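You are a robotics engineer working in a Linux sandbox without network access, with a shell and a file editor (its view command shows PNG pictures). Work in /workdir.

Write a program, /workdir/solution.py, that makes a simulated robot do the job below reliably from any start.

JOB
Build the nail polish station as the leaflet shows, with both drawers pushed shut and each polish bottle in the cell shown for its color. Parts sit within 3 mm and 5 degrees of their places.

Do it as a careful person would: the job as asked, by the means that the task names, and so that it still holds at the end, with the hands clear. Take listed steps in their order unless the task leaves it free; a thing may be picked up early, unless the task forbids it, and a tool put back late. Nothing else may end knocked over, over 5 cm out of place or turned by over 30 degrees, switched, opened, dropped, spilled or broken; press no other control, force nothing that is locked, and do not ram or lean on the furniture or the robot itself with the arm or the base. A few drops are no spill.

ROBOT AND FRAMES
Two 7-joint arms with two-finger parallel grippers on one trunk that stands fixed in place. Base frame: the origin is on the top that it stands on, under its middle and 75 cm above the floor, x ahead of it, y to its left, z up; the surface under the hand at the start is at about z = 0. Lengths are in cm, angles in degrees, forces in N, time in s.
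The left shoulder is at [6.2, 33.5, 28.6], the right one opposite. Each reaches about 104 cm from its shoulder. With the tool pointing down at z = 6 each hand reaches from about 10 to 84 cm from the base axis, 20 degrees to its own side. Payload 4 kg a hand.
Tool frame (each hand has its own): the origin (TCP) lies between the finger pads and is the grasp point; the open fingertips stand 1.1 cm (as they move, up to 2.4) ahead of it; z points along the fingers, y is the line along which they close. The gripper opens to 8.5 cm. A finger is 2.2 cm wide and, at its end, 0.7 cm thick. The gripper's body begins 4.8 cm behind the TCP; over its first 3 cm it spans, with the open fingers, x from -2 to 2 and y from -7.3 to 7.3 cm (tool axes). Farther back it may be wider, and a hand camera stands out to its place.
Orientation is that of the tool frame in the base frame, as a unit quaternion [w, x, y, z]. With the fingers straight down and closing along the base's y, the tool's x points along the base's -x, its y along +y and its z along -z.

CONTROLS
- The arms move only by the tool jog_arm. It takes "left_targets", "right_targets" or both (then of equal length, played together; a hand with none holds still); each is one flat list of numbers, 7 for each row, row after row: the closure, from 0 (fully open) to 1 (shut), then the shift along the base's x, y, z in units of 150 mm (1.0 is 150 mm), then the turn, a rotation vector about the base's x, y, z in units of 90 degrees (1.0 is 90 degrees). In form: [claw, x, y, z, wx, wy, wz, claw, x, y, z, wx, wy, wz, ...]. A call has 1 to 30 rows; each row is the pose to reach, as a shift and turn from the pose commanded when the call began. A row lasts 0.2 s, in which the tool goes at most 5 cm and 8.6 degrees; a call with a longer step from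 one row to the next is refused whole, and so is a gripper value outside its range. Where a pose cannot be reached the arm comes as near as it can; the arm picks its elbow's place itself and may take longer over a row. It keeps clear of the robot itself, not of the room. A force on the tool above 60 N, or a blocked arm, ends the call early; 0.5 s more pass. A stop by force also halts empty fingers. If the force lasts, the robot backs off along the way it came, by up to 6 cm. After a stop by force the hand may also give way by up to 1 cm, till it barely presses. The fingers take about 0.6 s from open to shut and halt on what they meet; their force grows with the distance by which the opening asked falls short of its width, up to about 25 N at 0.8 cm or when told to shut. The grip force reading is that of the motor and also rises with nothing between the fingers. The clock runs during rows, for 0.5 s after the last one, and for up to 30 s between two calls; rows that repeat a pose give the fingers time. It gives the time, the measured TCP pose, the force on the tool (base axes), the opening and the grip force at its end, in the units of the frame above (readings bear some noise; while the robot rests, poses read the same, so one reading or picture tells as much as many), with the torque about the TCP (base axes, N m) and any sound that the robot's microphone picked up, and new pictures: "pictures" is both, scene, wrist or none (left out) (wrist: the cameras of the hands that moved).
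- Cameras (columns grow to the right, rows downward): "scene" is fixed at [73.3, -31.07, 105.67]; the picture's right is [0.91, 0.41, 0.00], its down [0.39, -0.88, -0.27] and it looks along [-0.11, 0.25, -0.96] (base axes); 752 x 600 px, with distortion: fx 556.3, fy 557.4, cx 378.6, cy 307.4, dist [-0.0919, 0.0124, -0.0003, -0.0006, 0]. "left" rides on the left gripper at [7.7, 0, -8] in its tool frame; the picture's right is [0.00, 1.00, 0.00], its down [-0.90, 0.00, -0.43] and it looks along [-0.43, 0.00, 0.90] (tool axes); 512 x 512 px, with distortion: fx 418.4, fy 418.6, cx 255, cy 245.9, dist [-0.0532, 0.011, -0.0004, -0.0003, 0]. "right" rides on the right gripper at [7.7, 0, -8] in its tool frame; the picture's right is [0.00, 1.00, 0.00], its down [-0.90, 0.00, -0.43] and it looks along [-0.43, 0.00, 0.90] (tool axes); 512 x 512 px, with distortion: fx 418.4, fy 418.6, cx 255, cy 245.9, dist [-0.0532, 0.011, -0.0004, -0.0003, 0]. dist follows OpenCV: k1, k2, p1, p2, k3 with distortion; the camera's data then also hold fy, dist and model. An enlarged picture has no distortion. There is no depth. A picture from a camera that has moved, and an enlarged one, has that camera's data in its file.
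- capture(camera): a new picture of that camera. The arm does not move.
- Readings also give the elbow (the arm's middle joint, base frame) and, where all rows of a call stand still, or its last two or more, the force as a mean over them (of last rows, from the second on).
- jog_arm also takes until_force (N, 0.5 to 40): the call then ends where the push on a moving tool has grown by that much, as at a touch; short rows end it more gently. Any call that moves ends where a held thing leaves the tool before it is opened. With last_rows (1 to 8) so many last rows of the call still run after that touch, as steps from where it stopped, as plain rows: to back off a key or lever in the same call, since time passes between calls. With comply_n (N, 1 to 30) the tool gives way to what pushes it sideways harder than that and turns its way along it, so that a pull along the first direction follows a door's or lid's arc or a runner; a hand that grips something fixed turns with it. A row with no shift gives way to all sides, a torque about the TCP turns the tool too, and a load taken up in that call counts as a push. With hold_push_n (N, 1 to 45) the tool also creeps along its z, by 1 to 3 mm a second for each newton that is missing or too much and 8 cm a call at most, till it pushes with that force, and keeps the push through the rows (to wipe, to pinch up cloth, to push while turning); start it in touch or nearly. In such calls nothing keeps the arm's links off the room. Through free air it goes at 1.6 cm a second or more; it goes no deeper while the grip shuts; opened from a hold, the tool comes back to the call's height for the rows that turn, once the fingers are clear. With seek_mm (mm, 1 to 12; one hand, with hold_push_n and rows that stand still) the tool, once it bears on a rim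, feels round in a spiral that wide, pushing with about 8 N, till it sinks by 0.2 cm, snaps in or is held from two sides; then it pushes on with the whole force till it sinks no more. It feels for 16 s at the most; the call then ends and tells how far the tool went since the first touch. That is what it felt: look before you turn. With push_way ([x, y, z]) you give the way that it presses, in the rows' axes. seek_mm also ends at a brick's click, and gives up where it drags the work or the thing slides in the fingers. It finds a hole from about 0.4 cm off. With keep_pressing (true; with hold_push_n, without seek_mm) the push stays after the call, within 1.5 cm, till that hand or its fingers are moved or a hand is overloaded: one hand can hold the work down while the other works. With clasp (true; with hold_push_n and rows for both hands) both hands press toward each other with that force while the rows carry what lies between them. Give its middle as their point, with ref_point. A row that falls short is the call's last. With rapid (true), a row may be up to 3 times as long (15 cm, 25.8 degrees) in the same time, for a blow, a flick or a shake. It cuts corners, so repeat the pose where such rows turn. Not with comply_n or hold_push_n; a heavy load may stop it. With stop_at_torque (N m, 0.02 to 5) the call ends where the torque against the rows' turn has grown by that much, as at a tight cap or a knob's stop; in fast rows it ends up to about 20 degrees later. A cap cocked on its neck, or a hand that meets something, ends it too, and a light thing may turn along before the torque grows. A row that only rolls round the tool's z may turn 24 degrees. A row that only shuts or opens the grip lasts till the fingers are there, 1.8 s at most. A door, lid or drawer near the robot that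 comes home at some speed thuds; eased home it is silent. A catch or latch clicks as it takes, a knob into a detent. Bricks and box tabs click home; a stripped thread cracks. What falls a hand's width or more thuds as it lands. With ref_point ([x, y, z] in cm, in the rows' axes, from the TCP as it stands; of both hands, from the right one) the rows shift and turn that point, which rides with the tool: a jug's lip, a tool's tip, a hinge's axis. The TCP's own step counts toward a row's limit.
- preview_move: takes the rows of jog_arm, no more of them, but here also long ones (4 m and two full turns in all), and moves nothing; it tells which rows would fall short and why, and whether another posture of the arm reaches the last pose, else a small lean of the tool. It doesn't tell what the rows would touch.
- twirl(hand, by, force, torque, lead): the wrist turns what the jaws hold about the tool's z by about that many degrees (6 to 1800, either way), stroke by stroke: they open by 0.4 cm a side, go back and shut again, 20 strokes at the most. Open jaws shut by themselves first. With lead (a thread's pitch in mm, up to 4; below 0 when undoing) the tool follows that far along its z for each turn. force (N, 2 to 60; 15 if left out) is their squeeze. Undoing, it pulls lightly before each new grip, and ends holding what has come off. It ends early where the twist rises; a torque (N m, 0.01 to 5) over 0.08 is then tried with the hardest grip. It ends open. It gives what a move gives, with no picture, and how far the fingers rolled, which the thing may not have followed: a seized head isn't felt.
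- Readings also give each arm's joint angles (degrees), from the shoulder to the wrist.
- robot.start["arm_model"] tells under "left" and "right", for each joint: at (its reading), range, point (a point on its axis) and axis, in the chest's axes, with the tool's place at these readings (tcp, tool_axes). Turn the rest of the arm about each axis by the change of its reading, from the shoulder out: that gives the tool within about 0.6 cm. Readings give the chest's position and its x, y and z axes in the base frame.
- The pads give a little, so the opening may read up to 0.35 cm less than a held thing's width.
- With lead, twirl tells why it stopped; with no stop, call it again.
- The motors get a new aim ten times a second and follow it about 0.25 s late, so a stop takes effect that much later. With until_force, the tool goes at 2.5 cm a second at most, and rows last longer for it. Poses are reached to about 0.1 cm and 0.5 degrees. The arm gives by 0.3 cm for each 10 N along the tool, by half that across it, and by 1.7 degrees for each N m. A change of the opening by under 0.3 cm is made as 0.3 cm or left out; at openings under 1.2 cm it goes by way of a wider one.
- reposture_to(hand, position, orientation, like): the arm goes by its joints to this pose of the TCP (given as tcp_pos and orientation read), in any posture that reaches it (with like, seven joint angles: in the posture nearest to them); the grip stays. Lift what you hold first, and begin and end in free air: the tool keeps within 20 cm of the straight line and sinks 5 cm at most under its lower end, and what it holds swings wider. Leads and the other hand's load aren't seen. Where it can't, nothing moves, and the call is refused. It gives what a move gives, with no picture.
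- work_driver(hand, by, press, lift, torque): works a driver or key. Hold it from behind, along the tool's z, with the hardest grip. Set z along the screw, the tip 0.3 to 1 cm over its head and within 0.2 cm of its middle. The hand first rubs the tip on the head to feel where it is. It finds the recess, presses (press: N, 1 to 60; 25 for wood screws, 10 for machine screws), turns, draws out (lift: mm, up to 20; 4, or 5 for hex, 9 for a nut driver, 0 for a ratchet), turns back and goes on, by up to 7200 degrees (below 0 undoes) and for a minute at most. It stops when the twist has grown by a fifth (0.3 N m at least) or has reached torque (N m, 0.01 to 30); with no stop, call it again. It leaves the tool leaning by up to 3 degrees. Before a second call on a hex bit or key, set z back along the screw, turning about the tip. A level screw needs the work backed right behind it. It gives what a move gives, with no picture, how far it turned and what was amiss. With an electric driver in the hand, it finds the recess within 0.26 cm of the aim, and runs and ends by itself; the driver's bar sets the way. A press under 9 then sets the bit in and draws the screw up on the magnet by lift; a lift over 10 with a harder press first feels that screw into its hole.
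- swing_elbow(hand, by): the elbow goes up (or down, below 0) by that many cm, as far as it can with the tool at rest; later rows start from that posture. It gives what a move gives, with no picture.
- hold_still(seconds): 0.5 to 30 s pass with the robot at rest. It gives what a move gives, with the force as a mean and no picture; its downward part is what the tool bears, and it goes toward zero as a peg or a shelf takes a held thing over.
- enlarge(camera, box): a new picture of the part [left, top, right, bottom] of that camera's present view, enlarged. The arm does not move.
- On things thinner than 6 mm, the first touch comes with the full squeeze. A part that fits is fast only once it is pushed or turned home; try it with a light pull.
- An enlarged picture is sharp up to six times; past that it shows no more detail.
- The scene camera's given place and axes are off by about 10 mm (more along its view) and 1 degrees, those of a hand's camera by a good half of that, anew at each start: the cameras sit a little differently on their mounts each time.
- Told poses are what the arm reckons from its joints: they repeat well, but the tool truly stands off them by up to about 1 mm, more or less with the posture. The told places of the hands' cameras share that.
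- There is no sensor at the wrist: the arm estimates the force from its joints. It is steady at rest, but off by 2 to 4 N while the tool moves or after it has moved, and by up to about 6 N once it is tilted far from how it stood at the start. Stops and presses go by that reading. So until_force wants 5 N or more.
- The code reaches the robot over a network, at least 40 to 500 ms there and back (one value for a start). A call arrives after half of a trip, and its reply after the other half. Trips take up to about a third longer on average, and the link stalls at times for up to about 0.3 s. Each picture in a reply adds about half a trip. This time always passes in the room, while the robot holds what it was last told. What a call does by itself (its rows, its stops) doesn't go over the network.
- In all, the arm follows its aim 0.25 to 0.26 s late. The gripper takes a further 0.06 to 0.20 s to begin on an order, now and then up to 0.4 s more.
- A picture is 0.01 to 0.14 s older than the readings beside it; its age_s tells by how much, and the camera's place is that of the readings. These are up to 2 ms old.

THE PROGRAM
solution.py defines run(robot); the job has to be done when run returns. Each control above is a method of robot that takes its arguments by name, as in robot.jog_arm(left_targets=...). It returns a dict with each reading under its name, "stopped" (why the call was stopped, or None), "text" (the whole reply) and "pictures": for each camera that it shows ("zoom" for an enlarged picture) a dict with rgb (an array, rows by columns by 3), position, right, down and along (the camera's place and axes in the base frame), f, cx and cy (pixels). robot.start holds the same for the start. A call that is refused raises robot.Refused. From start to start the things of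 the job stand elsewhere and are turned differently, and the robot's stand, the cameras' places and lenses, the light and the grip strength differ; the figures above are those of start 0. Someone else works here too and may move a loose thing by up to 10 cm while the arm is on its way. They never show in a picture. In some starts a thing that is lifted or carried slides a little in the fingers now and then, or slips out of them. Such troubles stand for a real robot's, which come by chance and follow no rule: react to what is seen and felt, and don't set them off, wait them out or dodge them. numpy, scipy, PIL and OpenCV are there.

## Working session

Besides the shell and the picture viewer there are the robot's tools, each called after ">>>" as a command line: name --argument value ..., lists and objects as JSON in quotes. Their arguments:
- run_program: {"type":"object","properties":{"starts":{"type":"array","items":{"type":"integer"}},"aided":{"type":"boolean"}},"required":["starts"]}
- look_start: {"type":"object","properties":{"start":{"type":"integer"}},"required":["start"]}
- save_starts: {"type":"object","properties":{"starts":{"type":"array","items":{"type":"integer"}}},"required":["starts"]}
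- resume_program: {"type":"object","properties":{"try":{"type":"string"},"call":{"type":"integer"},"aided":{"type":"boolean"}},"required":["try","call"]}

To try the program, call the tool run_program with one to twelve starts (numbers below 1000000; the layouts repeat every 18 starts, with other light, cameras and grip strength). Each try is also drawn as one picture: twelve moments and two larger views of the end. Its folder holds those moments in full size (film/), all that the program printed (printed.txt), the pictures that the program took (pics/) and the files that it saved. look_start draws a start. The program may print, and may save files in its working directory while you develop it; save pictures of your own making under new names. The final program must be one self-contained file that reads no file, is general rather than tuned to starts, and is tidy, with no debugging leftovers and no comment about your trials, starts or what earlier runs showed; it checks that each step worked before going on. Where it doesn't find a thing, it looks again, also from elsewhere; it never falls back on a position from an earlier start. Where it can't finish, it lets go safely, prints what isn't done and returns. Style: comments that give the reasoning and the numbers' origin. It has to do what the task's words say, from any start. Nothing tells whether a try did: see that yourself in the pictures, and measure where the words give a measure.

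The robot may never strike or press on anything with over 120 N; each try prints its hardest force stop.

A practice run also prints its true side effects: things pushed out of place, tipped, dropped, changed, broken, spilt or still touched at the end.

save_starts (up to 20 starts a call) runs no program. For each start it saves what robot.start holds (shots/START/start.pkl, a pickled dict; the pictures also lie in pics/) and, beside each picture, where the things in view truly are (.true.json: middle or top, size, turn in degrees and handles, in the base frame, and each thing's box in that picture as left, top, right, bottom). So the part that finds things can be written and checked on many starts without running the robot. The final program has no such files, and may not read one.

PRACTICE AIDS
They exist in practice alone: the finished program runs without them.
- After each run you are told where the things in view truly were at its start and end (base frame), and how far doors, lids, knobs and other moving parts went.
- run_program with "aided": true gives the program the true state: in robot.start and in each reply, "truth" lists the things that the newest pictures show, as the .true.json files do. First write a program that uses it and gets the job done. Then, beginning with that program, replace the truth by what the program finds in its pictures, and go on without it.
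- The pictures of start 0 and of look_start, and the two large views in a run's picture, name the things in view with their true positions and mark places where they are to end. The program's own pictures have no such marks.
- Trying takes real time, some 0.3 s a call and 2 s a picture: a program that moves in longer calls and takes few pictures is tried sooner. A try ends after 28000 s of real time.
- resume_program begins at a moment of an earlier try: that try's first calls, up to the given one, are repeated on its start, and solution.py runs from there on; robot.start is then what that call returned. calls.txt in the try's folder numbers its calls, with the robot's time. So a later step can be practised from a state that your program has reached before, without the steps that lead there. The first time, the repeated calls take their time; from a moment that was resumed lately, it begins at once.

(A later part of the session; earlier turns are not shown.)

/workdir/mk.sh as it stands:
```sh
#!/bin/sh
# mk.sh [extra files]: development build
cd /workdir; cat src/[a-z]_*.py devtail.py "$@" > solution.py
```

```bash
cd /workdir && cat src/j_handle.py
```

```text
# --------------------------------------------------------------------------
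# Taking a thing, seeing how it sits in the fingers, and putting it down.
# --------------------------------------------------------------------------

TOUCH = 8.0             # N: twice the error of the force reading, and half of what slides a part in the grip
PADS = shift(0, 0, 1.4)     # the middle of the pads' contact, in the tool frame
SEATED = 0.2            # cm: half of the shallowest seat, the tray's, and over twice the cameras' error
# Near and wide searches, with their spacing: for a thing nudged on the table, and one that slid between the pads.
NUDGES = [(moves(x=(far, far / 7), y=(far, far / 7), rz=(3 * far, 0.9 * far)), far / 6) for far in (0.8, 2.0)]
SLIDES = [(moves(x=(far, far / 10), z=(far, far / 10), ry=(10 * far, 1.2 * far)), far / 8) for far in (0.7, 2.0)]
# If a part doesn't go in where the cameras say, they may be off by this much.
GUESSES = [shift(x, y) for x, y in ((0, 0), (0, 0), (0, 0), (0.1, 0), (-0.1, 0), (0, 0.1), (0, -0.1))]


def placed(anchor, poses):
    """Poses given in an anchor's frame; without an anchor they are in the robot's already."""
    return anchor.pose @ poses if anchor else poses


def off_by(part, goal):
    """How far the farthest corner of the part is from where it belongs: sideways, and up or down."""
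    spots = [(0, 0, 0), (0, 0, 4)] if part.shape is BOTTLE else box_points(part.shape.boxes, 100)
    miss = apply(part.pose, spots) - apply(goal, spots)
    return np.linalg.norm(miss[:, :2], axis=1).max(), max(miss[:, 2], key=abs)


def set_down_ways(poses):
    return np.array([[raised(pose, 5), raised(pose, 1.5), pose] for pose in poses]).reshape(-1, 3, 4, 4)


class Handler(Planner):
    """Moves things with one hand while the other one's camera watches."""

    def grasp(self, thing, anchor, ways, planner):
        """Take hold of the thing as the planner says, so that it can go one of the ways (in the anchor's frame)."""
        for _ in range(6):
            plan = planner(thing, placed(anchor, ways))
            if plan is None:
                raise NoGrip(thing, placed(anchor, ways))
            hand, grip = plan.hand, plan.grip
            if hand.held is thing:
                return plan
            TRACE('plan', thing, [], hand.name, to_vector(grip.tool), plan.cost)  # DEV
            # An elbow may stray from its planned place, hence twice the usual room.
            if self.body(self.other(hand)).from_body(plan.pick) < 2 * ARMS_APART:
                self.park(self.other(hand))
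            hand.set_gap(grip.opening)
            self.travel(hand, backed(plan.start @ grip.tool, HOVER))
            if self.approach(plan, thing):
                break
        else:
            raise Trouble(f'the {thing.name} is never where it was last seen')
        if not self.close_on(hand, thing, grip):
            thing.lose()
            raise Trouble(f'the fingers missed the {thing.name}')
        return plan

    def close_on(self, hand, thing, grip):
        """Shut the fingers. If they don't halt at the thing's width, open them again and draw back."""
        hand.set_gap(0)
        TRACE('grip', thing, [], hand.gap, grip.width)  # DEV
        if abs(hand.gap - grip.width) > min(0.4, grip.width / 2):
            self.let_go(hand, grip.opening)
            return False
        thing.sit_in(None)
        hand.held, hand.grip, hand.slip, hand.in_hand = thing, grip, np.eye(4), inverse(grip.tool)
        return True

    def lift(self, thing, anchor, ways, planner):
        """Pick the thing up, unless a hand has it already. Returns the plan."""
        held = self.hand_with(thing)
        plan = self.grasp(thing, anchor, ways, planner)
        if not held:
            self.move(plan.hand, raised(plan.hand.tool, HOVER), 1.5)
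            FUMBLE(self, plan.hand)  # DEV
        return plan

    def hand_over(self, thing, ways):
        """Take a thing as it lies, and pass it to the other hand in a grip that suits one of the ways."""
        plan = self.lift(thing, None, ways, self.plan_handover)
        giver, taker, (place, twin, grip) = plan.hand, self.other(plan.hand), plan.way
        TRACE('meeting', thing, [], to_vector(place), to_vector(grip.tool))  # DEV
        self.travel(giver, place)
        taker.set_gap(grip.opening)
        self.travel(taker, backed(place @ giver.in_hand @ twin @ grip.tool, STAND_OFF))
        for back in (HOVER, HOVER / 3):
            self.measure(giver, None)
            # The arms disagree by up to 3 mm, so the taker goes by its own camera.
            thing.believe(thing.pose, (0.3, 0.3, 0.3, 0.7, 0.7, 0.7))
            track([self.picture(taker)], thing, [], self.things)
            target = thing.pose @ twin @ grip.tool
            if room_between(giver.grip, grip, inverse(giver.tool) @ target) < 0.4:
                self.move(taker, backed(taker.tool, STAND_OFF - back))
                raise Trouble(f'the {thing.name} has turned in the fingers')
            self.move(taker, backed(target, back), 1.5)
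        taker.line(target, 0.5, until_force=TOUCH)
        TRACE('meet', thing, [self.picture(taker)], step_between(taker.tool, target), taker.reading('wrist_force'))  # DEV
        taken = self.close_on(taker, thing, grip)
        if taken:
            giver.held = None
            giver.set_gap(giver.grip.opening)
        free = giver if taken else taker
        free.line(backed(place if taken else target, STAND_OFF), 1.5)
        self.park(free)
        if not taken:
            raise Trouble(f'the {taker.name} hand missed the {thing.name}')

    def approach(self, plan, thing):
        """Bring the open fingers round the thing, looking on the way. False if the plan no longer holds."""
        hand, grip = plan.hand, plan.grip
        if not self.table_unchanged():
            return False
        for back in (0,) if thing.holder else (HOVER / 3, 0):
            if not self.refit(hand, thing):
                self.move(hand, backed(plan.start @ grip.tool, HOVER))
                self.locate(thing)
                return False
            thing.seat = thing.seat @ min(twins(thing.shape, np.eye(4)),
                                          key=lambda spin: apart(thing.pose @ spin, plan.start)[1])
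            distance, angle = apart(thing.pose, plan.start)
            TRACE('approach', thing, [], distance, angle)  # DEV
            if distance > 0.8 or angle > 6:
                self.move(hand, backed(plan.start @ grip.tool, HOVER))
                return False
            target = thing.pose @ grip.tool
            if back or thing.holder:
                self.move(hand, backed(target, HOVER / 3), 1.5)
        if stopped := hand.line(target, 0.5, until_force=TOUCH):
            TRACE('bump', thing, [], stopped)  # DEV
            if apart(hand.tool, target)[0] > 0.5:
                self.move(hand, backed(hand.tool, HOVER))
                raise Trouble(f'the fingers met something on the way to the {thing.name}')
        return True

    def table_unchanged(self):
        """Someone else may move things. Check the loose ones, and find again those that are gone."""
        view = self.picture()
        for thing in self.loose() + [self.base]:
            if thing.shape is BOTTLE:
                axis = apply(thing.pose, [(0, 0, z) for z in np.arange(1, 6.6, 0.5)])
                pixels = view.project(axis)
                screens = [(other.pose, other.shape.boxes) for other in self.standing(thing)] + view.blockers
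                seen = view.inside(pixels, 1) & ~np.any([hidden(axis, view.pose[:3, 3], *screen, 0.5)
                                                         for screen in screens], axis=0)
                column, row = np.round(pixels[seen]).astype(int).T
                gone = seen.sum() > 8 and coloured(view, thing.name.split()[0])[row, column].mean() < 0.3
            else:
                share, count = support(view, thing, self.things, 0.4)
                gone = count > 120 and share < 0.5
            if gone:
                TRACE('gone', thing, [view])  # DEV
                self.locate(thing)
                return False
        return True

    def refit(self, hand, thing):
        """Fit a thing in the hand's picture. Returns whether it is there."""
        view = self.picture(hand)
        if thing.shape is BOTTLE and thing.pose[2, 3] > TRAY_TOP:       # up in the tray, where nothing rolls away
            thing.believe(thing.pose, (0.3, 0.3, 0.3, 3, 3, 0.1))
            return track([view], thing, NUDGES, self.things) > 0.6
        if thing.shape is BOTTLE:
            found = self.find_bottle(view, thing, within=7)
            TRACE('refit', thing, [view], found)  # DEV
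            return found
        return self.settle([view], thing.holder or thing, 1.2) and support(view, thing, self.things, 0.15)[0] > 0.4

    def watch(self, plan, thing, way, unlike=None):
        """Put the other hand's camera where it will see the thing go along the way, if asked unlike a view."""
        outline = thing.shape.points[::12] if len(thing.shape.points) else box_points(thing.shape.boxes, 2)
        points = np.r_[apply(way[-2], outline), apply(raised(way[-2], 3), outline)]

        def merit(eye):
            sight = unit((points.mean(axis=0) - eye)[:2])
            if unlike:
                return -0.8 * abs(sight @ unit(unlike.pose[:2, 2]))
            if thing.shape in (TRAY, DRAWER):       # what these go into shows from the front only
                return 0.6 * sight @ way[-1][:2, 1]
            # The working hand's own camera looks along its pads, so the view across them adds most.
            return (0.8 if thing.shape in PLATES else 0.2) * abs(sight @ plan.place.tools[-1][:2, 1])

        watcher, busy = self.other(plan.hand), [self.body(plan.hand), plan.place]
        if not self.go_and_see(watcher, self.viewpoints(watcher, points, (32, 45, 58), (26, 34), busy, merit, [thing])):
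            self.park(watcher)

    def move(self, hand, target, pace=3.0):
        if stopped := hand.line(target, pace):
            raise Trouble(f'the {hand.name} arm was stopped: {stopped}')

    def carry(self, hand, pose, pace=1.5):
        """Move the held thing straight to a pose."""
        self.move(hand, pose @ inverse(hand.in_hand), pace)

    def side_view(self, hand, things):
        """A close picture of things by the hand: from the other hand, or failing that the scene camera."""
        watcher, points = self.other(hand), np.concatenate([thing.corners for thing in things])
        x, y, depth = apply(inverse(watcher.tool @ CAMERA), points.mean(axis=0))
        return self.close_up(watcher if depth < 45 and max(abs(x), abs(y)) < 0.5 * depth else None, points)

    def both_views(self, hand, things):
        return [self.picture(hand), self.side_view(hand, things)]

    def third_view(self, plan, anchor, way):
        """A picture from yet another side. One camera alone judges distance only to 2 mm or so."""
        part = plan.hand.held
        self.watch(plan, part, anchor.pose @ way, unlike=self.side_view(plan.hand, [part, anchor]))
        view = self.side_view(plan.hand, [part, anchor])
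        self.watch(plan, part, anchor.pose @ way)
        return view

    def fit_anchor(self, views, anchor):
        """Fit an anchor that may have been nudged. It also ties the other cameras to the first."""
        self.base.pose = levelled(self.base.pose, 0)
        anchor.believe(anchor.pose, (0.3, 0.3, 0.15, 0.3, 0.3, 1))
        track(views, anchor, NUDGES, self.things)

    def confirm(self, views, thing, least):
        """Raise Trouble unless that share of the thing's edges is where it should be, and nearly so in each view."""
        shares, counts = np.array([support(view, thing, self.things, 0.08) for view in views]).T
        TRACE('confirm', thing, [], shares, counts)  # DEV
        if (shares - least) @ counts < 0 or np.any(shares[counts >= 30] < least - 0.15):
            raise Trouble(f'the {thing.name} is not where it should show in the pictures')

    def measure(self, hand, anchor, more_views=()):
        """See where the held thing and the anchor truly are."""
        part, anchors = hand.held, [anchor] if anchor else []
        part.pose = hand.tool @ hand.in_hand
        views = [*self.both_views(hand, [part, *anchors]), *more_views]
        if anchor:
            self.fit_anchor(views, anchor)
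        # Between flat pads a thing can only slide and swivel; the rest is the cameras' error.
        wobble = 1.5 if part.shape not in PLATES else 0.4 if hand.grip.width < 1 else 5.0
        pads = Thing('pads', Shape([]), hand.tool @ PADS @ hand.slip, (0.3, 0.06, 0.3, wobble, 3, wobble))
        part.sit_in(pads, inverse(hand.grip.tool @ PADS))
        track(views, pads, SLIDES, self.things, anchors)
        part.sit_in(None)
        slip = to_vector(inverse(hand.tool @ PADS) @ pads.pose)
        TRACE('measure', part, views, slip, to_vector(inverse(views[1].mount.prior) @ views[1].mount.pose), things=[part, *anchors])  # DEV
        self.confirm(views, part, 0.55)
        hand.slip = from_vector(slip * (1, 0, 1, 0, 1, 0))
        hand.in_hand = inverse(hand.tool) @ part.pose
        if anchor:
            self.confirm(views, anchor, 0.55)

    def let_go(self, hand, opening):
        hand.set_gap(opening)
        if hand.held:
            hand.held.pose, hand.held = hand.tool @ hand.in_hand, None
        self.move(hand, backed(hand.tool, RETREAT), 1.0)

    def lower(self, hand, goal, extra=0.25, weave=0.0):
        """Lower the held thing onto the goal till it touches, if asked circling a little to ease a jam."""
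        tool = goal @ inverse(hand.in_hand)
        above = max(hand.tool[2, 3] - tool[2, 3] - 0.15, 0)
        heights = np.linspace(above, -extra, 24 if weave else min(int(above / 0.3) + 3, 29))
        stopped = hand.glide([shift(weave * np.cos(0.8 * k), weave * np.sin(0.8 * k), height) @ tool
                              for k, height in enumerate(heights)] + [raised(tool, -extra)], until_force=TOUCH + 20 * weave)
        TRACE('lower', hand.held, [], weave, hand.tool[2, 3] - tool[2, 3], hand.reading('wrist_force'), stopped and stopped[:60])  # DEV

    def feed(self, hand, mouth, end):
        """Lead a held plate 4 mm into its slot or grooves: the corner at one end first, then the other.

        The fits leave 0.5 mm a side, no more than arm and cameras are off. With the plate aslant, each
        corner has only its sideways place to find, and weaving by 1.5 mm on the way down finds that.
        """
        length, weave = hand.held.shape.size[0], 0.15 * np.sin(np.arange(1, 25) * np.pi / 4)
        corner = shift(end * length / 2)

        def tool(along, aside, height, rise, swing):
            """The leading corner shifted; the other one raised, and swung aside, about it."""
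            return (mouth @ shift(end * along, aside, height) @ corner @ turn('z', np.degrees(swing / length))
                    @ turn('y', end * np.degrees(rise / length)) @ inverse(hand.in_hand @ corner))

        # The first corner comes in short of its end, and is then pushed up to it to make room for the second.
        first = [tool(-0.13, aside, height, 0.8, 0) for aside, height in zip(weave, np.linspace(0.15, -0.4, 24))]
        second = [tool(0.07, 0, -0.4, rise, swing) for swing, rise in zip(weave, np.linspace(0.6, 0, 24))]
        for poses in ([tool(-0.13, 0, 0.25, 0.8, 0)] * 3 + first, [tool(0.07, 0, -0.4, 0.7, 0)] * 3 + second):
            stopped = hand.glide(poses, until_force=1.5 * TOUCH)
            TRACE('feed', hand.held, [], end, to_vector(inverse(mouth) @ hand.tool @ hand.in_hand), hand.reading('wrist_force'), stopped and stopped[:20])  # DEV
            if stopped:
                break

    def bring(self, part, anchor, ways):
        """Fetch a part to the beginning of one of the ways. Returns the plan and that way."""
        plan = self.lift(part, anchor, ways, self.plan)
        hand, way = plan.hand, ways[plan.way]
        self.travel(hand, placed(anchor, way[0]) @ inverse(hand.in_hand))
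        self.watch(plan, part, placed(anchor, way))
        self.measure(hand, anchor)
        self.carry(hand, placed(anchor, way[0]))
        checkpoint(self, 'over ' + part.name)  # DEV
        return plan, way

    def insert(self, part, anchor, seat, depth, clear):
        """Put a part into its seat in the anchor, depth below the rim. It comes in clear cm over the seat."""
        ways = np.array([[raised(twin, clear), raised(twin, depth), twin] for twin in twins(part.shape, seat)])
        plan, way = self.bring(part, anchor, ways)
        hand, seat = plan.hand, way[-1]
        near_end = 1 if hand.grip.tool[0, 3] > 0 else -1
        for attempt, guess in enumerate(GUESSES):
            self.carry(hand, raised(anchor.pose @ seat, depth + 0.8), 0.8)
            # The tray hides the base from the camera of the hand that holds it.
            self.measure(hand, anchor, [self.third_view(plan, anchor, way)] if part.shape is TRAY or attempt > 1 else [])
            goal = anchor.pose @ seat @ guess
            if part.shape in PLATES:
                self.feed(hand, raised(goal, depth), near_end * (-1) ** attempt)
            else:
                self.carry(hand, raised(goal, depth + 0.4))
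                self.lower(hand, goal)
            if self.sink(hand, anchor, seat, depth):
                self.let_go(hand, hand.grip.opening)
                return self.verify(hand, part, anchor, seat)
            self.move(hand, raised(hand.tool, max((anchor.pose @ seat - part.pose)[2, 3] + depth + 0.8, 0.5)), 0.5)
        raise Trouble(f'the {part.name} does not go in')

    def sink(self, hand, anchor, seat, depth):
        """If the held part has got past the rim, lower it the rest of the way. Returns whether it is down."""
        for weave in (0, 0.1, 0.2, None):
            self.measure(hand, anchor)
            aside, high = off_by(hand.held, anchor.pose @ seat)
            TRACE('home', hand.held, [], aside, high, to_vector(inverse(anchor.pose @ seat) @ hand.held.pose))  # DEV
            if weave is None or not SEATED < high < depth - 0.12:
                return abs(high) <= SEATED and aside < 0.5
            self.lower(hand, anchor.pose @ seat, weave=weave)

    def verify(self, hand, part, anchor, seat):
        """See whether the part that was let go sits in its seat, and count it to the anchor if so."""
        part.sit_in(None, anchor.pose @ seat)
        views = self.both_views(hand, [part, anchor])
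        self.fit_anchor(views, anchor)
        part.believe(anchor.pose @ seat, (0.2, 0.2, 0.3, 2, 2, 1))
        track(views, part, SLIDES, self.things, [anchor])
        aside, high = off_by(part, anchor.pose @ seat)
        TRACE('verify', part, views, aside, high, to_vector(inverse(anchor.pose @ seat) @ part.pose), things=[part, anchor])  # DEV
        self.confirm(views, anchor, 0.65)
        self.confirm(views, part, 0.72)
        if aside > 0.45 or abs(high) > 0.27:
            raise Trouble(f'the {part.name} does not sit in its place')
        part.sit_in(anchor, seat)

    def set_down(self, thing, poses):
        """Put a thing on the table or the mat, at one of the poses."""
        plan, (_, above, pose) = self.bring(thing, None, set_down_ways(poses))
        hand = plan.hand
        self.carry(hand, above)
        self.measure(hand, None)
        self.lower(hand, pose, 0.5)
        self.let_go(hand, hand.grip.opening)
        if not self.refit(hand, thing):
            self.locate(thing)

    def lay_down(self, hand):
        """However a thing sits in the fingers: lower it onto a free spot till it touches, and let go."""
        thing, attitude = hand.held, make_pose((0, 0, 0), hand.tool[:3, :3])
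        for spot, spin in itertools.product(self.free_spots(thing), (0, 45, -45, 90, -90, 180)):
            above = spot @ shift(0, 0, thing.radius + 8) @ turn('z', spin) @ attitude
            if self.route(hand, above) and hand.chain.solve(spot @ shift(0, 0, 3) @ turn('z', spin) @ attitude)[1] > 0:
                self.travel(hand, above)
                hand.nudge((0, 0, -thing.radius - 8), 0.8, until_force=TOUCH)
                self.let_go(hand, hand.grip.opening)
                return thing.lose()
        raise Trouble(f'there is no place to lay the {thing.name}')
```

```bash
cd /workdir && ./mk.sh drop1.py && tail -5 solution.py && python -c "import ast;ast.parse(open('solution.py').read())" && cat src/h_survey.py
```

```text
def run(robot):
    job=Builder(robot); JOB.append(job)
    FUMBLES.update({'short panel','long panel'})
    _u=job.undone; job.undone=lambda: [u for u in _u() if 'panel' in u[0] or 'room' in u[0] or 'finding' in u[0]]
    go_on(job)
# --------------------------------------------------------------------------
# What is where on the table.
# --------------------------------------------------------------------------

FLAT = (1, 1, 0.1, 0.3, 0.3, 3)     # spreads of a pose that is roughly known and lies flat
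LOOSE = (1, 1, 0.6, 4, 4, 4)        # of one that may also lean on the edge of the mat
FALLEN = (0.3, 0.3, 0.3, 0.7, 0.7, 0.7)     # of a loose plate, whose lean a single view can't tell
STANDING, LYING = (0.5, 0.5, 0.1, 1, 1, 0.1), (0.15, 0.5, 0.5, 10, 2, 0.1)      # of a bottle


class Surveyor(Looker):
    """Finds the things, and finds them again when they have moved."""

    surveyed = False

    def survey(self):
        """Find everything, and how each camera really sits."""
        self.things = list(self.trunk)
        for hand in self.hands:     # nothing on the table is known yet: go over all of it
            hand.line(raised(hand.tool, max(40 - hand.tool[2, 3], 0)))
        self.clear_view()
        view = self.picture()
        self.scene_cast = view.cast = colour_cast(view)
        self.find_leaflet(view)
        self.base = self.add('base', BASE)
        self.locate(self.base)
        for hand in self.hands:
            self.calibrate(hand)
            self.park(hand)

        # The base, now well known, places the scene camera; rack and mat give its tilt and scale.
        view = self.picture()
        self.find_rack(view)
        seen = Thing('base', BASE, self.base.pose)
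        search([view], seen, moves(x=(4, 0.25), y=(4, 0.25), rz=(3, 1.5)), 0.25)
        correction = self.base.pose @ inverse(seen.pose)
        self.scene_mount.pose = inverse(view.told) @ correction @ view.pose
        views = [view] + [self.close_up(None, thing.corners) for thing in (self.base, self.rack)]
        for each in views:
            each.mount = self.scene_mount
        for thing in (self.rack, self.mat, self.leaflet):
            thing.believe(correction @ thing.pose, (2, 2, 0.05, 0.1, 0.1, 3))
        fit([(each, thing) for each in views for thing in (self.base, self.rack, self.mat)],
            [self.scene_mount, self.rack, self.mat], self.things, (1, 0.6, 0.4, 0.25, 0.15, 0.1))
        self.fit_leaflet(view)
        self.find_basket(view)
        self.tray = self.add('tray', TRAY)
        self.drawers = [self.add('drawer', DRAWER) for _ in range(2)]
        self.bottles = {colour: self.add(f'{colour} bottle', BOTTLE) for colour in COLOURS}
        for thing in self.loose():
            self.find_in(view, None, thing) or self.locate(thing)
        self.surveyed = True

    def add(self, name, shape, pose=NOWHERE):
        self.things.append(Thing(name, shape, pose))
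        return self.things[-1]

    def loose(self):
        return [thing for thing in self.standing() if thing.shape in (TRAY, DRAWER, BOTTLE) and not thing.holder]

    def floor_at(self, x, y):
        """The height of what a thing at that place stands on."""
        heights = [thing.shape.size[2] for thing in self.things if thing.shape in (RACK, MAT, BASE)
                   and box_distance((x, y, 0.5), thing.pose, thing.shape.boxes) < 0]
        return max(heights, default=0.0)

    def clear_view(self):
        for hand in self.hands:
            self.park(hand)

    def calibrate(self, hand):
        """Find how the camera sits on its mount, from its own fingers and from the base seen from four sides."""
        hand.set_gap(FULL_GAP)
        for _ in range(3):
            centre, views = apply(self.base.pose, (0, 0, BASE_TOP)), []
            heading = np.degrees(np.arctan2(*(centre - hand.chain.shoulder)[1::-1]))
            # From one elevation alone, a twist of the camera would look like a turn of the base.
            for side, elevation in ((50, 45), (130, 90), (230, 90), (310, 45)):
                poses = (camera_on(centre, heading + side + aside, elevation + steeper, 30)
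                         for steeper in (0, 15) for aside in (0, 25, -25))
                if self.go_and_see(hand, poses):
                    views.append(hand.picture())
            if self.fit_mount(hand, views):
                hand.cast = np.median([colour_cast(view) for view in views], axis=0)
                return
            self.locate(self.base)
        raise Trouble(f'the {hand.name} camera gets no clear view of the base')

    def fit_mount(self, hand, views):
        """Fit the base in each view alone, then find the one mount and base that explain them all."""
        base, start, shown = self.base, levelled(self.base.pose, 0), {}
        for view in views:
            view.mount = hand.mount
            seen = Thing('base', BASE, start, (2, 2, 2, 2, 2, 3))
            search([view], seen, moves(x=(4.5, 0.3), y=(4.5, 0.3), z=(2, 0.5), rz=(4, 2)), 0.4)
            fit([(view, seen)], [seen], reaches=(0.4, 0.4, 0.25, 0.15, 0.08))
            TRACE('seen', seen, [], support(view, seen)[0])  # DEV
            if support(view, seen)[0] > 0.75:
                shown[view] = view.project(seen.corners)
        if len(shown) < 3:
            return False

        def misses(change):
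            base.pose, hand.mount.pose = start @ from_vector(change[:6]), from_vector(change[6:])
            pixels = [view.project(base.corners) - corners for view, corners in shown.items()]
            return np.r_[np.ravel(pixels) / 3, change / np.r_[FLAT, hand.mount.spread]]

        misses(least_squares(misses, np.zeros(12)).x)
        base.believe(levelled(base.pose, 0), FLAT)
        # The base alone leaves the fingers up to 4 mm off, enough to strain a part in its slot.
        pairs, offsets = [], []
        for view in shown:
            pads = Thing('pads', OPEN_PADS, view.told @ inverse(CAMERA))
            seen = Thing('pads', OPEN_PADS, pads.pose)
            search([view], seen, moves(x=(0.6, 0.06), y=(0.6, 0.06), z=(0.6, 0.1)), 0.06)
            pairs += [(view, base), (view, pads)]
            offsets.append((inverse(seen.pose) @ pads.pose)[:3, 3])
        hand.mount.pose = inverse(CAMERA) @ shift(*np.median(offsets, axis=0)) @ CAMERA @ hand.mount.pose
        fit(pairs, [base, hand.mount], reaches=(0.4, 0.3, 0.25, 0.15, 0.08, 0.06))
        TRACE('calibrate', base, views, to_vector(hand.mount.pose), to_vector(base.pose), [support(*pair)[0] for pair in pairs])  # DEV
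        return np.mean([support(view, thing, within=0.2)[0] for view, thing in pairs]) > 0.8

    def find_leaflet(self, view):
        """Of the outlines that would suit the leaflet, its own is the one around all the print."""
        grey = view.smooth.mean(axis=2)
        ground = cv2.morphologyEx(grey, cv2.MORPH_CLOSE, np.ones((7, 7)))
        ink = np.float32((grey < 0.85 * ground) & (ground > np.percentile(grey, 70)))
        poses, printed = sweep(view, LEAFLET, range(1, 26, 4), 1.0, count=40), []
        for pose in poses:
            outline = cv2.convexHull(view.project(apply(pose, LEAFLET.points)).astype(np.int32))
            printed.append(np.sum(ink * cv2.fillConvexPoly(np.zeros_like(ink), outline, 1)))
        self.leaflet = self.add('leaflet', LEAFLET, poses[np.argmax(np.array(printed) > 0.85 * max(printed))])
        self.fit_leaflet(view)

    def fit_leaflet(self, view):
        self.leaflet.believe(levelled(self.leaflet.pose, 0), (2, 2, 0.2, 2, 0.3, 3))
        fit([(view, self.leaflet)], [self.leaflet], reaches=(1.5, 1, 0.6, 0.4))

    def find_rack(self, view):
        """Rack and mat are dark slabs of about one size. The rack is the one with the flat parts."""
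        self.rack = self.add('rack', RACK)
        self.plates = [self.add(name, shape) for name, shape, _ in RACKED]
        for plate, (_, _, seat) in zip(self.plates, RACKED):
            plate.sit_in(self.rack, seat)
        slabs, tried = sweep(view, MAT, [0.8], 0.7, 0.2, count=4), []
        for pose in slabs:
            self.rack.believe(levelled(pose, 0), FLAT)
            search([view], self.rack, moves(x=(1.5, 0.25), y=(2, 0.25), rz=(3, 1)), 0.25, self.things)
            fit([(view, self.rack)], [self.rack], self.things)
            tried.append((support(view, self.rack, self.things)[0], self.rack.pose))
        share, self.rack.pose = max(tried, key=lambda entry: entry[0])
        TRACE('rack', self.rack, [view], [entry[0] for entry in tried])  # DEV
        mats = [pose for pose in slabs if apart(pose, self.rack.pose)[0] > 20]
        if share < 0.55 or not mats:
            raise Trouble('the rack with the flat parts and the mat are not to be seen')
        self.mat = self.add('mat', MAT, levelled(mats[0], 0))
        fit([(view, self.mat)], [self.mat], reaches=(1, 0.6, 0.4))

    def find_basket(self, view):
        """The basket is white like much else, but the towel in it is the one large orange patch."""
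        _, _, sizes, centres = cv2.connectedComponentsWithStats(np.uint8(coloured(view, 'orange')))
        if len(sizes) > 1 and sizes[1:, cv2.CC_STAT_AREA].max() > 1200:     # about 40 square cm
            x, y, _ = view.on_plane(centres[1 + sizes[1:, cv2.CC_STAT_AREA].argmax()], 5.0)
            self.add('basket', BASKET, shift(x, y) @ turn('z', yaw_of(self.rack.pose)))

    def locate(self, thing):
        """Find a thing wherever it is: by the scene camera, else by the hands' from all over the table."""
        if thing.holder:
            return self.locate(thing.holder)
        self.clear_view()
        if not thing.lost:
            if thing.shape in (BASE, RACK, TRAY, DRAWER) and self.settle(
                    [self.close_up(None, box_about(thing.middle, thing.radius + 2))], thing, 1.5):
                return
            thing.lose()
        if self.find_in(self.picture(), None, thing):
            return
        spots = [np.array((x, y, 0.0)) for x in (25, 50, 75) for y in (-45, -15, 15, 45)]
        for spot in sorted(spots, key=lambda spot: np.linalg.norm(spot - thing.last[:3, 3])):
            hand = self.hands[int(spot[1] < 0)]
            if self.go_and_see(hand, self.viewpoints(hand, spot[None], (60, 80), (45,))):
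                if self.find_in(self.picture(hand), hand, thing):
                    return
            self.park(hand)
        raise Trouble(f'the {thing.name} is nowhere to be seen')

    def find_in(self, view, hand, thing):
        """Look for the thing all over a view that the camera still has. Returns whether it is there."""
        if thing.shape is BOTTLE:
            found = self.find_bottle(view, thing) and self.find_bottle(self.close_up(hand, box_about(thing.middle, 6)), thing)
        elif thing.shape in PLATES:
            found = any(self.find_plate(spot, thing) for spot in self.strange_spots(view, hand, thing))
        else:
            found = self.find_upright(view, hand, thing)
        if not found:
            thing.pose = NOWHERE
        return found

    def find_upright(self, view, hand, thing):
        # Once the tray is on the base, it is the tray that shows from above.
        roof = next((rider for rider in thing.riders if rider.shape is TRAY), thing)
        lift = roof.seat[2, 3] if roof.holder else 0.0 if thing.shape in (BASE, RACK) else 0.5
        top = roof.shape.size[2]
        for pose in sweep(view, roof.shape, [top], 0.3, lift):
            roof.pose = pose
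            # One like it, or anything else that is known to be there, rules the place out.
            if all(box_distance(apply(pose, (0, 0, top / 2)), other.pose, other.shape.boxes) > 0
                   and apart(pose, other.pose)[0] > 5 for other in self.standing(thing)
                   if other.shape not in (MAT, RACK, BOTTLE, *PLATES) and not other.holder):
                close = self.close_up(hand, box_about(thing.middle, thing.radius))
                if self.settle([close], thing, 1.0):
                    if thing.shape is DRAWER:   # its rim is the same both ways round; its knob tells the front
                        thing.pose = max(thing.pose, thing.pose @ turn('z', 180), key=functools.partial(brass, close))
                    return True
        return False

    def strange_spots(self, view, hand, plate):
        """Where a view shows something that may be the lost plate, the nearest to its last place first."""
        per_cm = view.focal[0] / view.pose[2, 3]
        patches = cv2.blur(np.maximum(strange(view, self.standing(plate)), 0), (int(3 * per_cm),) * 2)
        # On edge it hardly shows from above. But it stays on edge only if it fell no way at all.
        last = np.r_[plate.last[:2, 3], 2.0]
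        spots = [] if hand else [(10.0, last)]
        for _ in range(3):
            _, peak, _, pixel = cv2.minMaxLoc(patches)
            cv2.circle(patches, pixel, int(plate.radius * per_cm), 0, -1)
            spot = view.on_plane(np.array(pixel), 2.0)
            if peak > 0.3 and self.within_table(spot) > -15:
                spots.append((np.linalg.norm(spot - last), spot))
        return [spot for _, spot in sorted(spots, key=lambda entry: entry[0])]

    def find_plate(self, spot, plate):
        """Look at a spot from three sides for a plate that lies, leans or stands there."""
        plate.pose, views, room = NOWHERE, [], box_about(spot + UP, plate.radius)
        hand = self.hands[int(spot[1] < 0)]
        self.clear_view()
        scene = self.close_up(None, box_about(spot, plate.radius + 3))
        for _ in range(2):
            def merit(eye):
                return min(np.linalg.norm(unit(eye - spot) - unit(view.pose[:3, 3] - spot)) for view in [scene] + views)
            if self.go_and_see(hand, self.viewpoints(hand, room * (1, 1, 0) + 2 * UP, (55, 70), (22 + plate.radius,),
                                                     [self.body(self.other(hand))], merit)):
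                views.append(self.picture(hand))
        return self.fit_plate(views + [scene], spot, plate)

    def fit_plate(self, views, spot, plate):
        others, mounts = self.standing(plate), [view.mount.pose for view in views]
        plate.pose = levelled(plate.last, self.floor_at(*plate.last[:2, 3]))
        search(views, plate, moves(x=(2, 0.25), y=(2, 0.125), z=(0.8, 0.8), rz=(20, 2)), 0.2, others)
        fallen = match_patches(views, [strange(view, others) for view in views], plate.shape, spot)
        best = (0.0, NOWHERE)
        for guess in (plate.pose, fallen, fallen @ upturned(plate.shape)):
            for view, mount in zip(views, mounts):
                view.mount.pose = mount
            plate.believe(guess, (1, 1, 1, 8, 5, 5))
            track(views, plate, [(moves(x=(0.6, 0.15), y=(0.6, 0.15), z=(0.6, 0.15), rx=(8, 4)), 0.15)], others)
            shares = [share for share, count in (support(view, plate, others, 0.08) for view in views) if count > 30]
            TRACE('plate', plate, views, to_vector(plate.pose), shares)  # DEV
            # It mustn't be one of its kind that is known already.
            if len(shares) > 1 and min(shares) > 0.55 and all(
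                    box_distance(plate.middle, other.pose, other.shape.boxes) > 0.1 for other in others
                    if other.shape in PLATES):
                # Only the notches tell top from bottom. Without any, the upper edge is the top.
                best = max(best, (np.mean(shares) + 0.02 * plate.pose[2, 2], plate.pose), key=lambda entry: entry[0])
        plate.pose = best[1]
        return best[0] > 0.7

    def find_bottle(self, view, bottle, within=None):
        """Find a bottle by its colour, if asked only near where it was. Returns whether it is there."""
        allowed = ~cover(view, [thing for thing in self.things if thing.shape in (LEAFLET, BASKET)])
        if within:
            allowed &= cover(view, [Thing('', Shape([[around(0, 2 * within)] * 3]), shift(*bottle.middle))])
        # Seen from aside, a standing bottle covers much the same patch as a lying one: the edges decide.
        best, others = (0.0, bottle.pose), self.standing(bottle)
        for overlap, pose in spot_bottle(view, bottle.name.split()[0], self.floor_at, allowed):
            if overlap > 0.35 and np.linalg.norm(pose[:2, 3] - (40, 0)) < 75:
                bottle.believe(pose, STANDING if lean_of(pose) < 45 else LYING)
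                fit([(view, bottle)], [bottle], others, (0.5, 0.3, 0.2, 0.12, 0.08))
                score = overlap + support(view, bottle, others)[0]
                TRACE('bottle', bottle, [], lean_of(pose), overlap, score - overlap)  # DEV
                best = max(best, (score, bottle.pose), key=lambda entry: entry[0])
        bottle.pose = best[1]
        return best[0] > 0

    def settle(self, views, thing, within):
        """Fit a thing that rests within some cm of where it is thought. Returns whether it does."""
        others, before = self.standing(), thing.pose
        level = inverse(thing.pose) @ levelled(thing.pose, thing.pose[2, 3])
        search(views, thing, level @ moves(x=(within, 0.15), y=(within, 0.15), rz=(4, 2)) @ inverse(level), 0.2, others)
        if thing.shape in (BASE, RACK):     # their free height takes up the error in the camera's own
            thing.believe(levelled(thing.pose, 0), (1, 1, 3, 0.3, 0.3, 3))
        else:
            thing.believe(thing.pose, FALLEN if thing.shape in PLATES else LOOSE)
        fit([(view, thing) for view in views], [thing], others, (0.4, 0.4, 0.25, 0.15, 0.08, 0.06))
        share, count = support(views[-1], thing, others, 0.1)
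        TRACE('settle', thing, views, share, count)  # DEV
        if thing.shape in (BASE, RACK):
            thing.pose = levelled(thing.pose, 0)
        if share > 0.6 and count > 30:
            return True
        thing.pose = before
        return False
```

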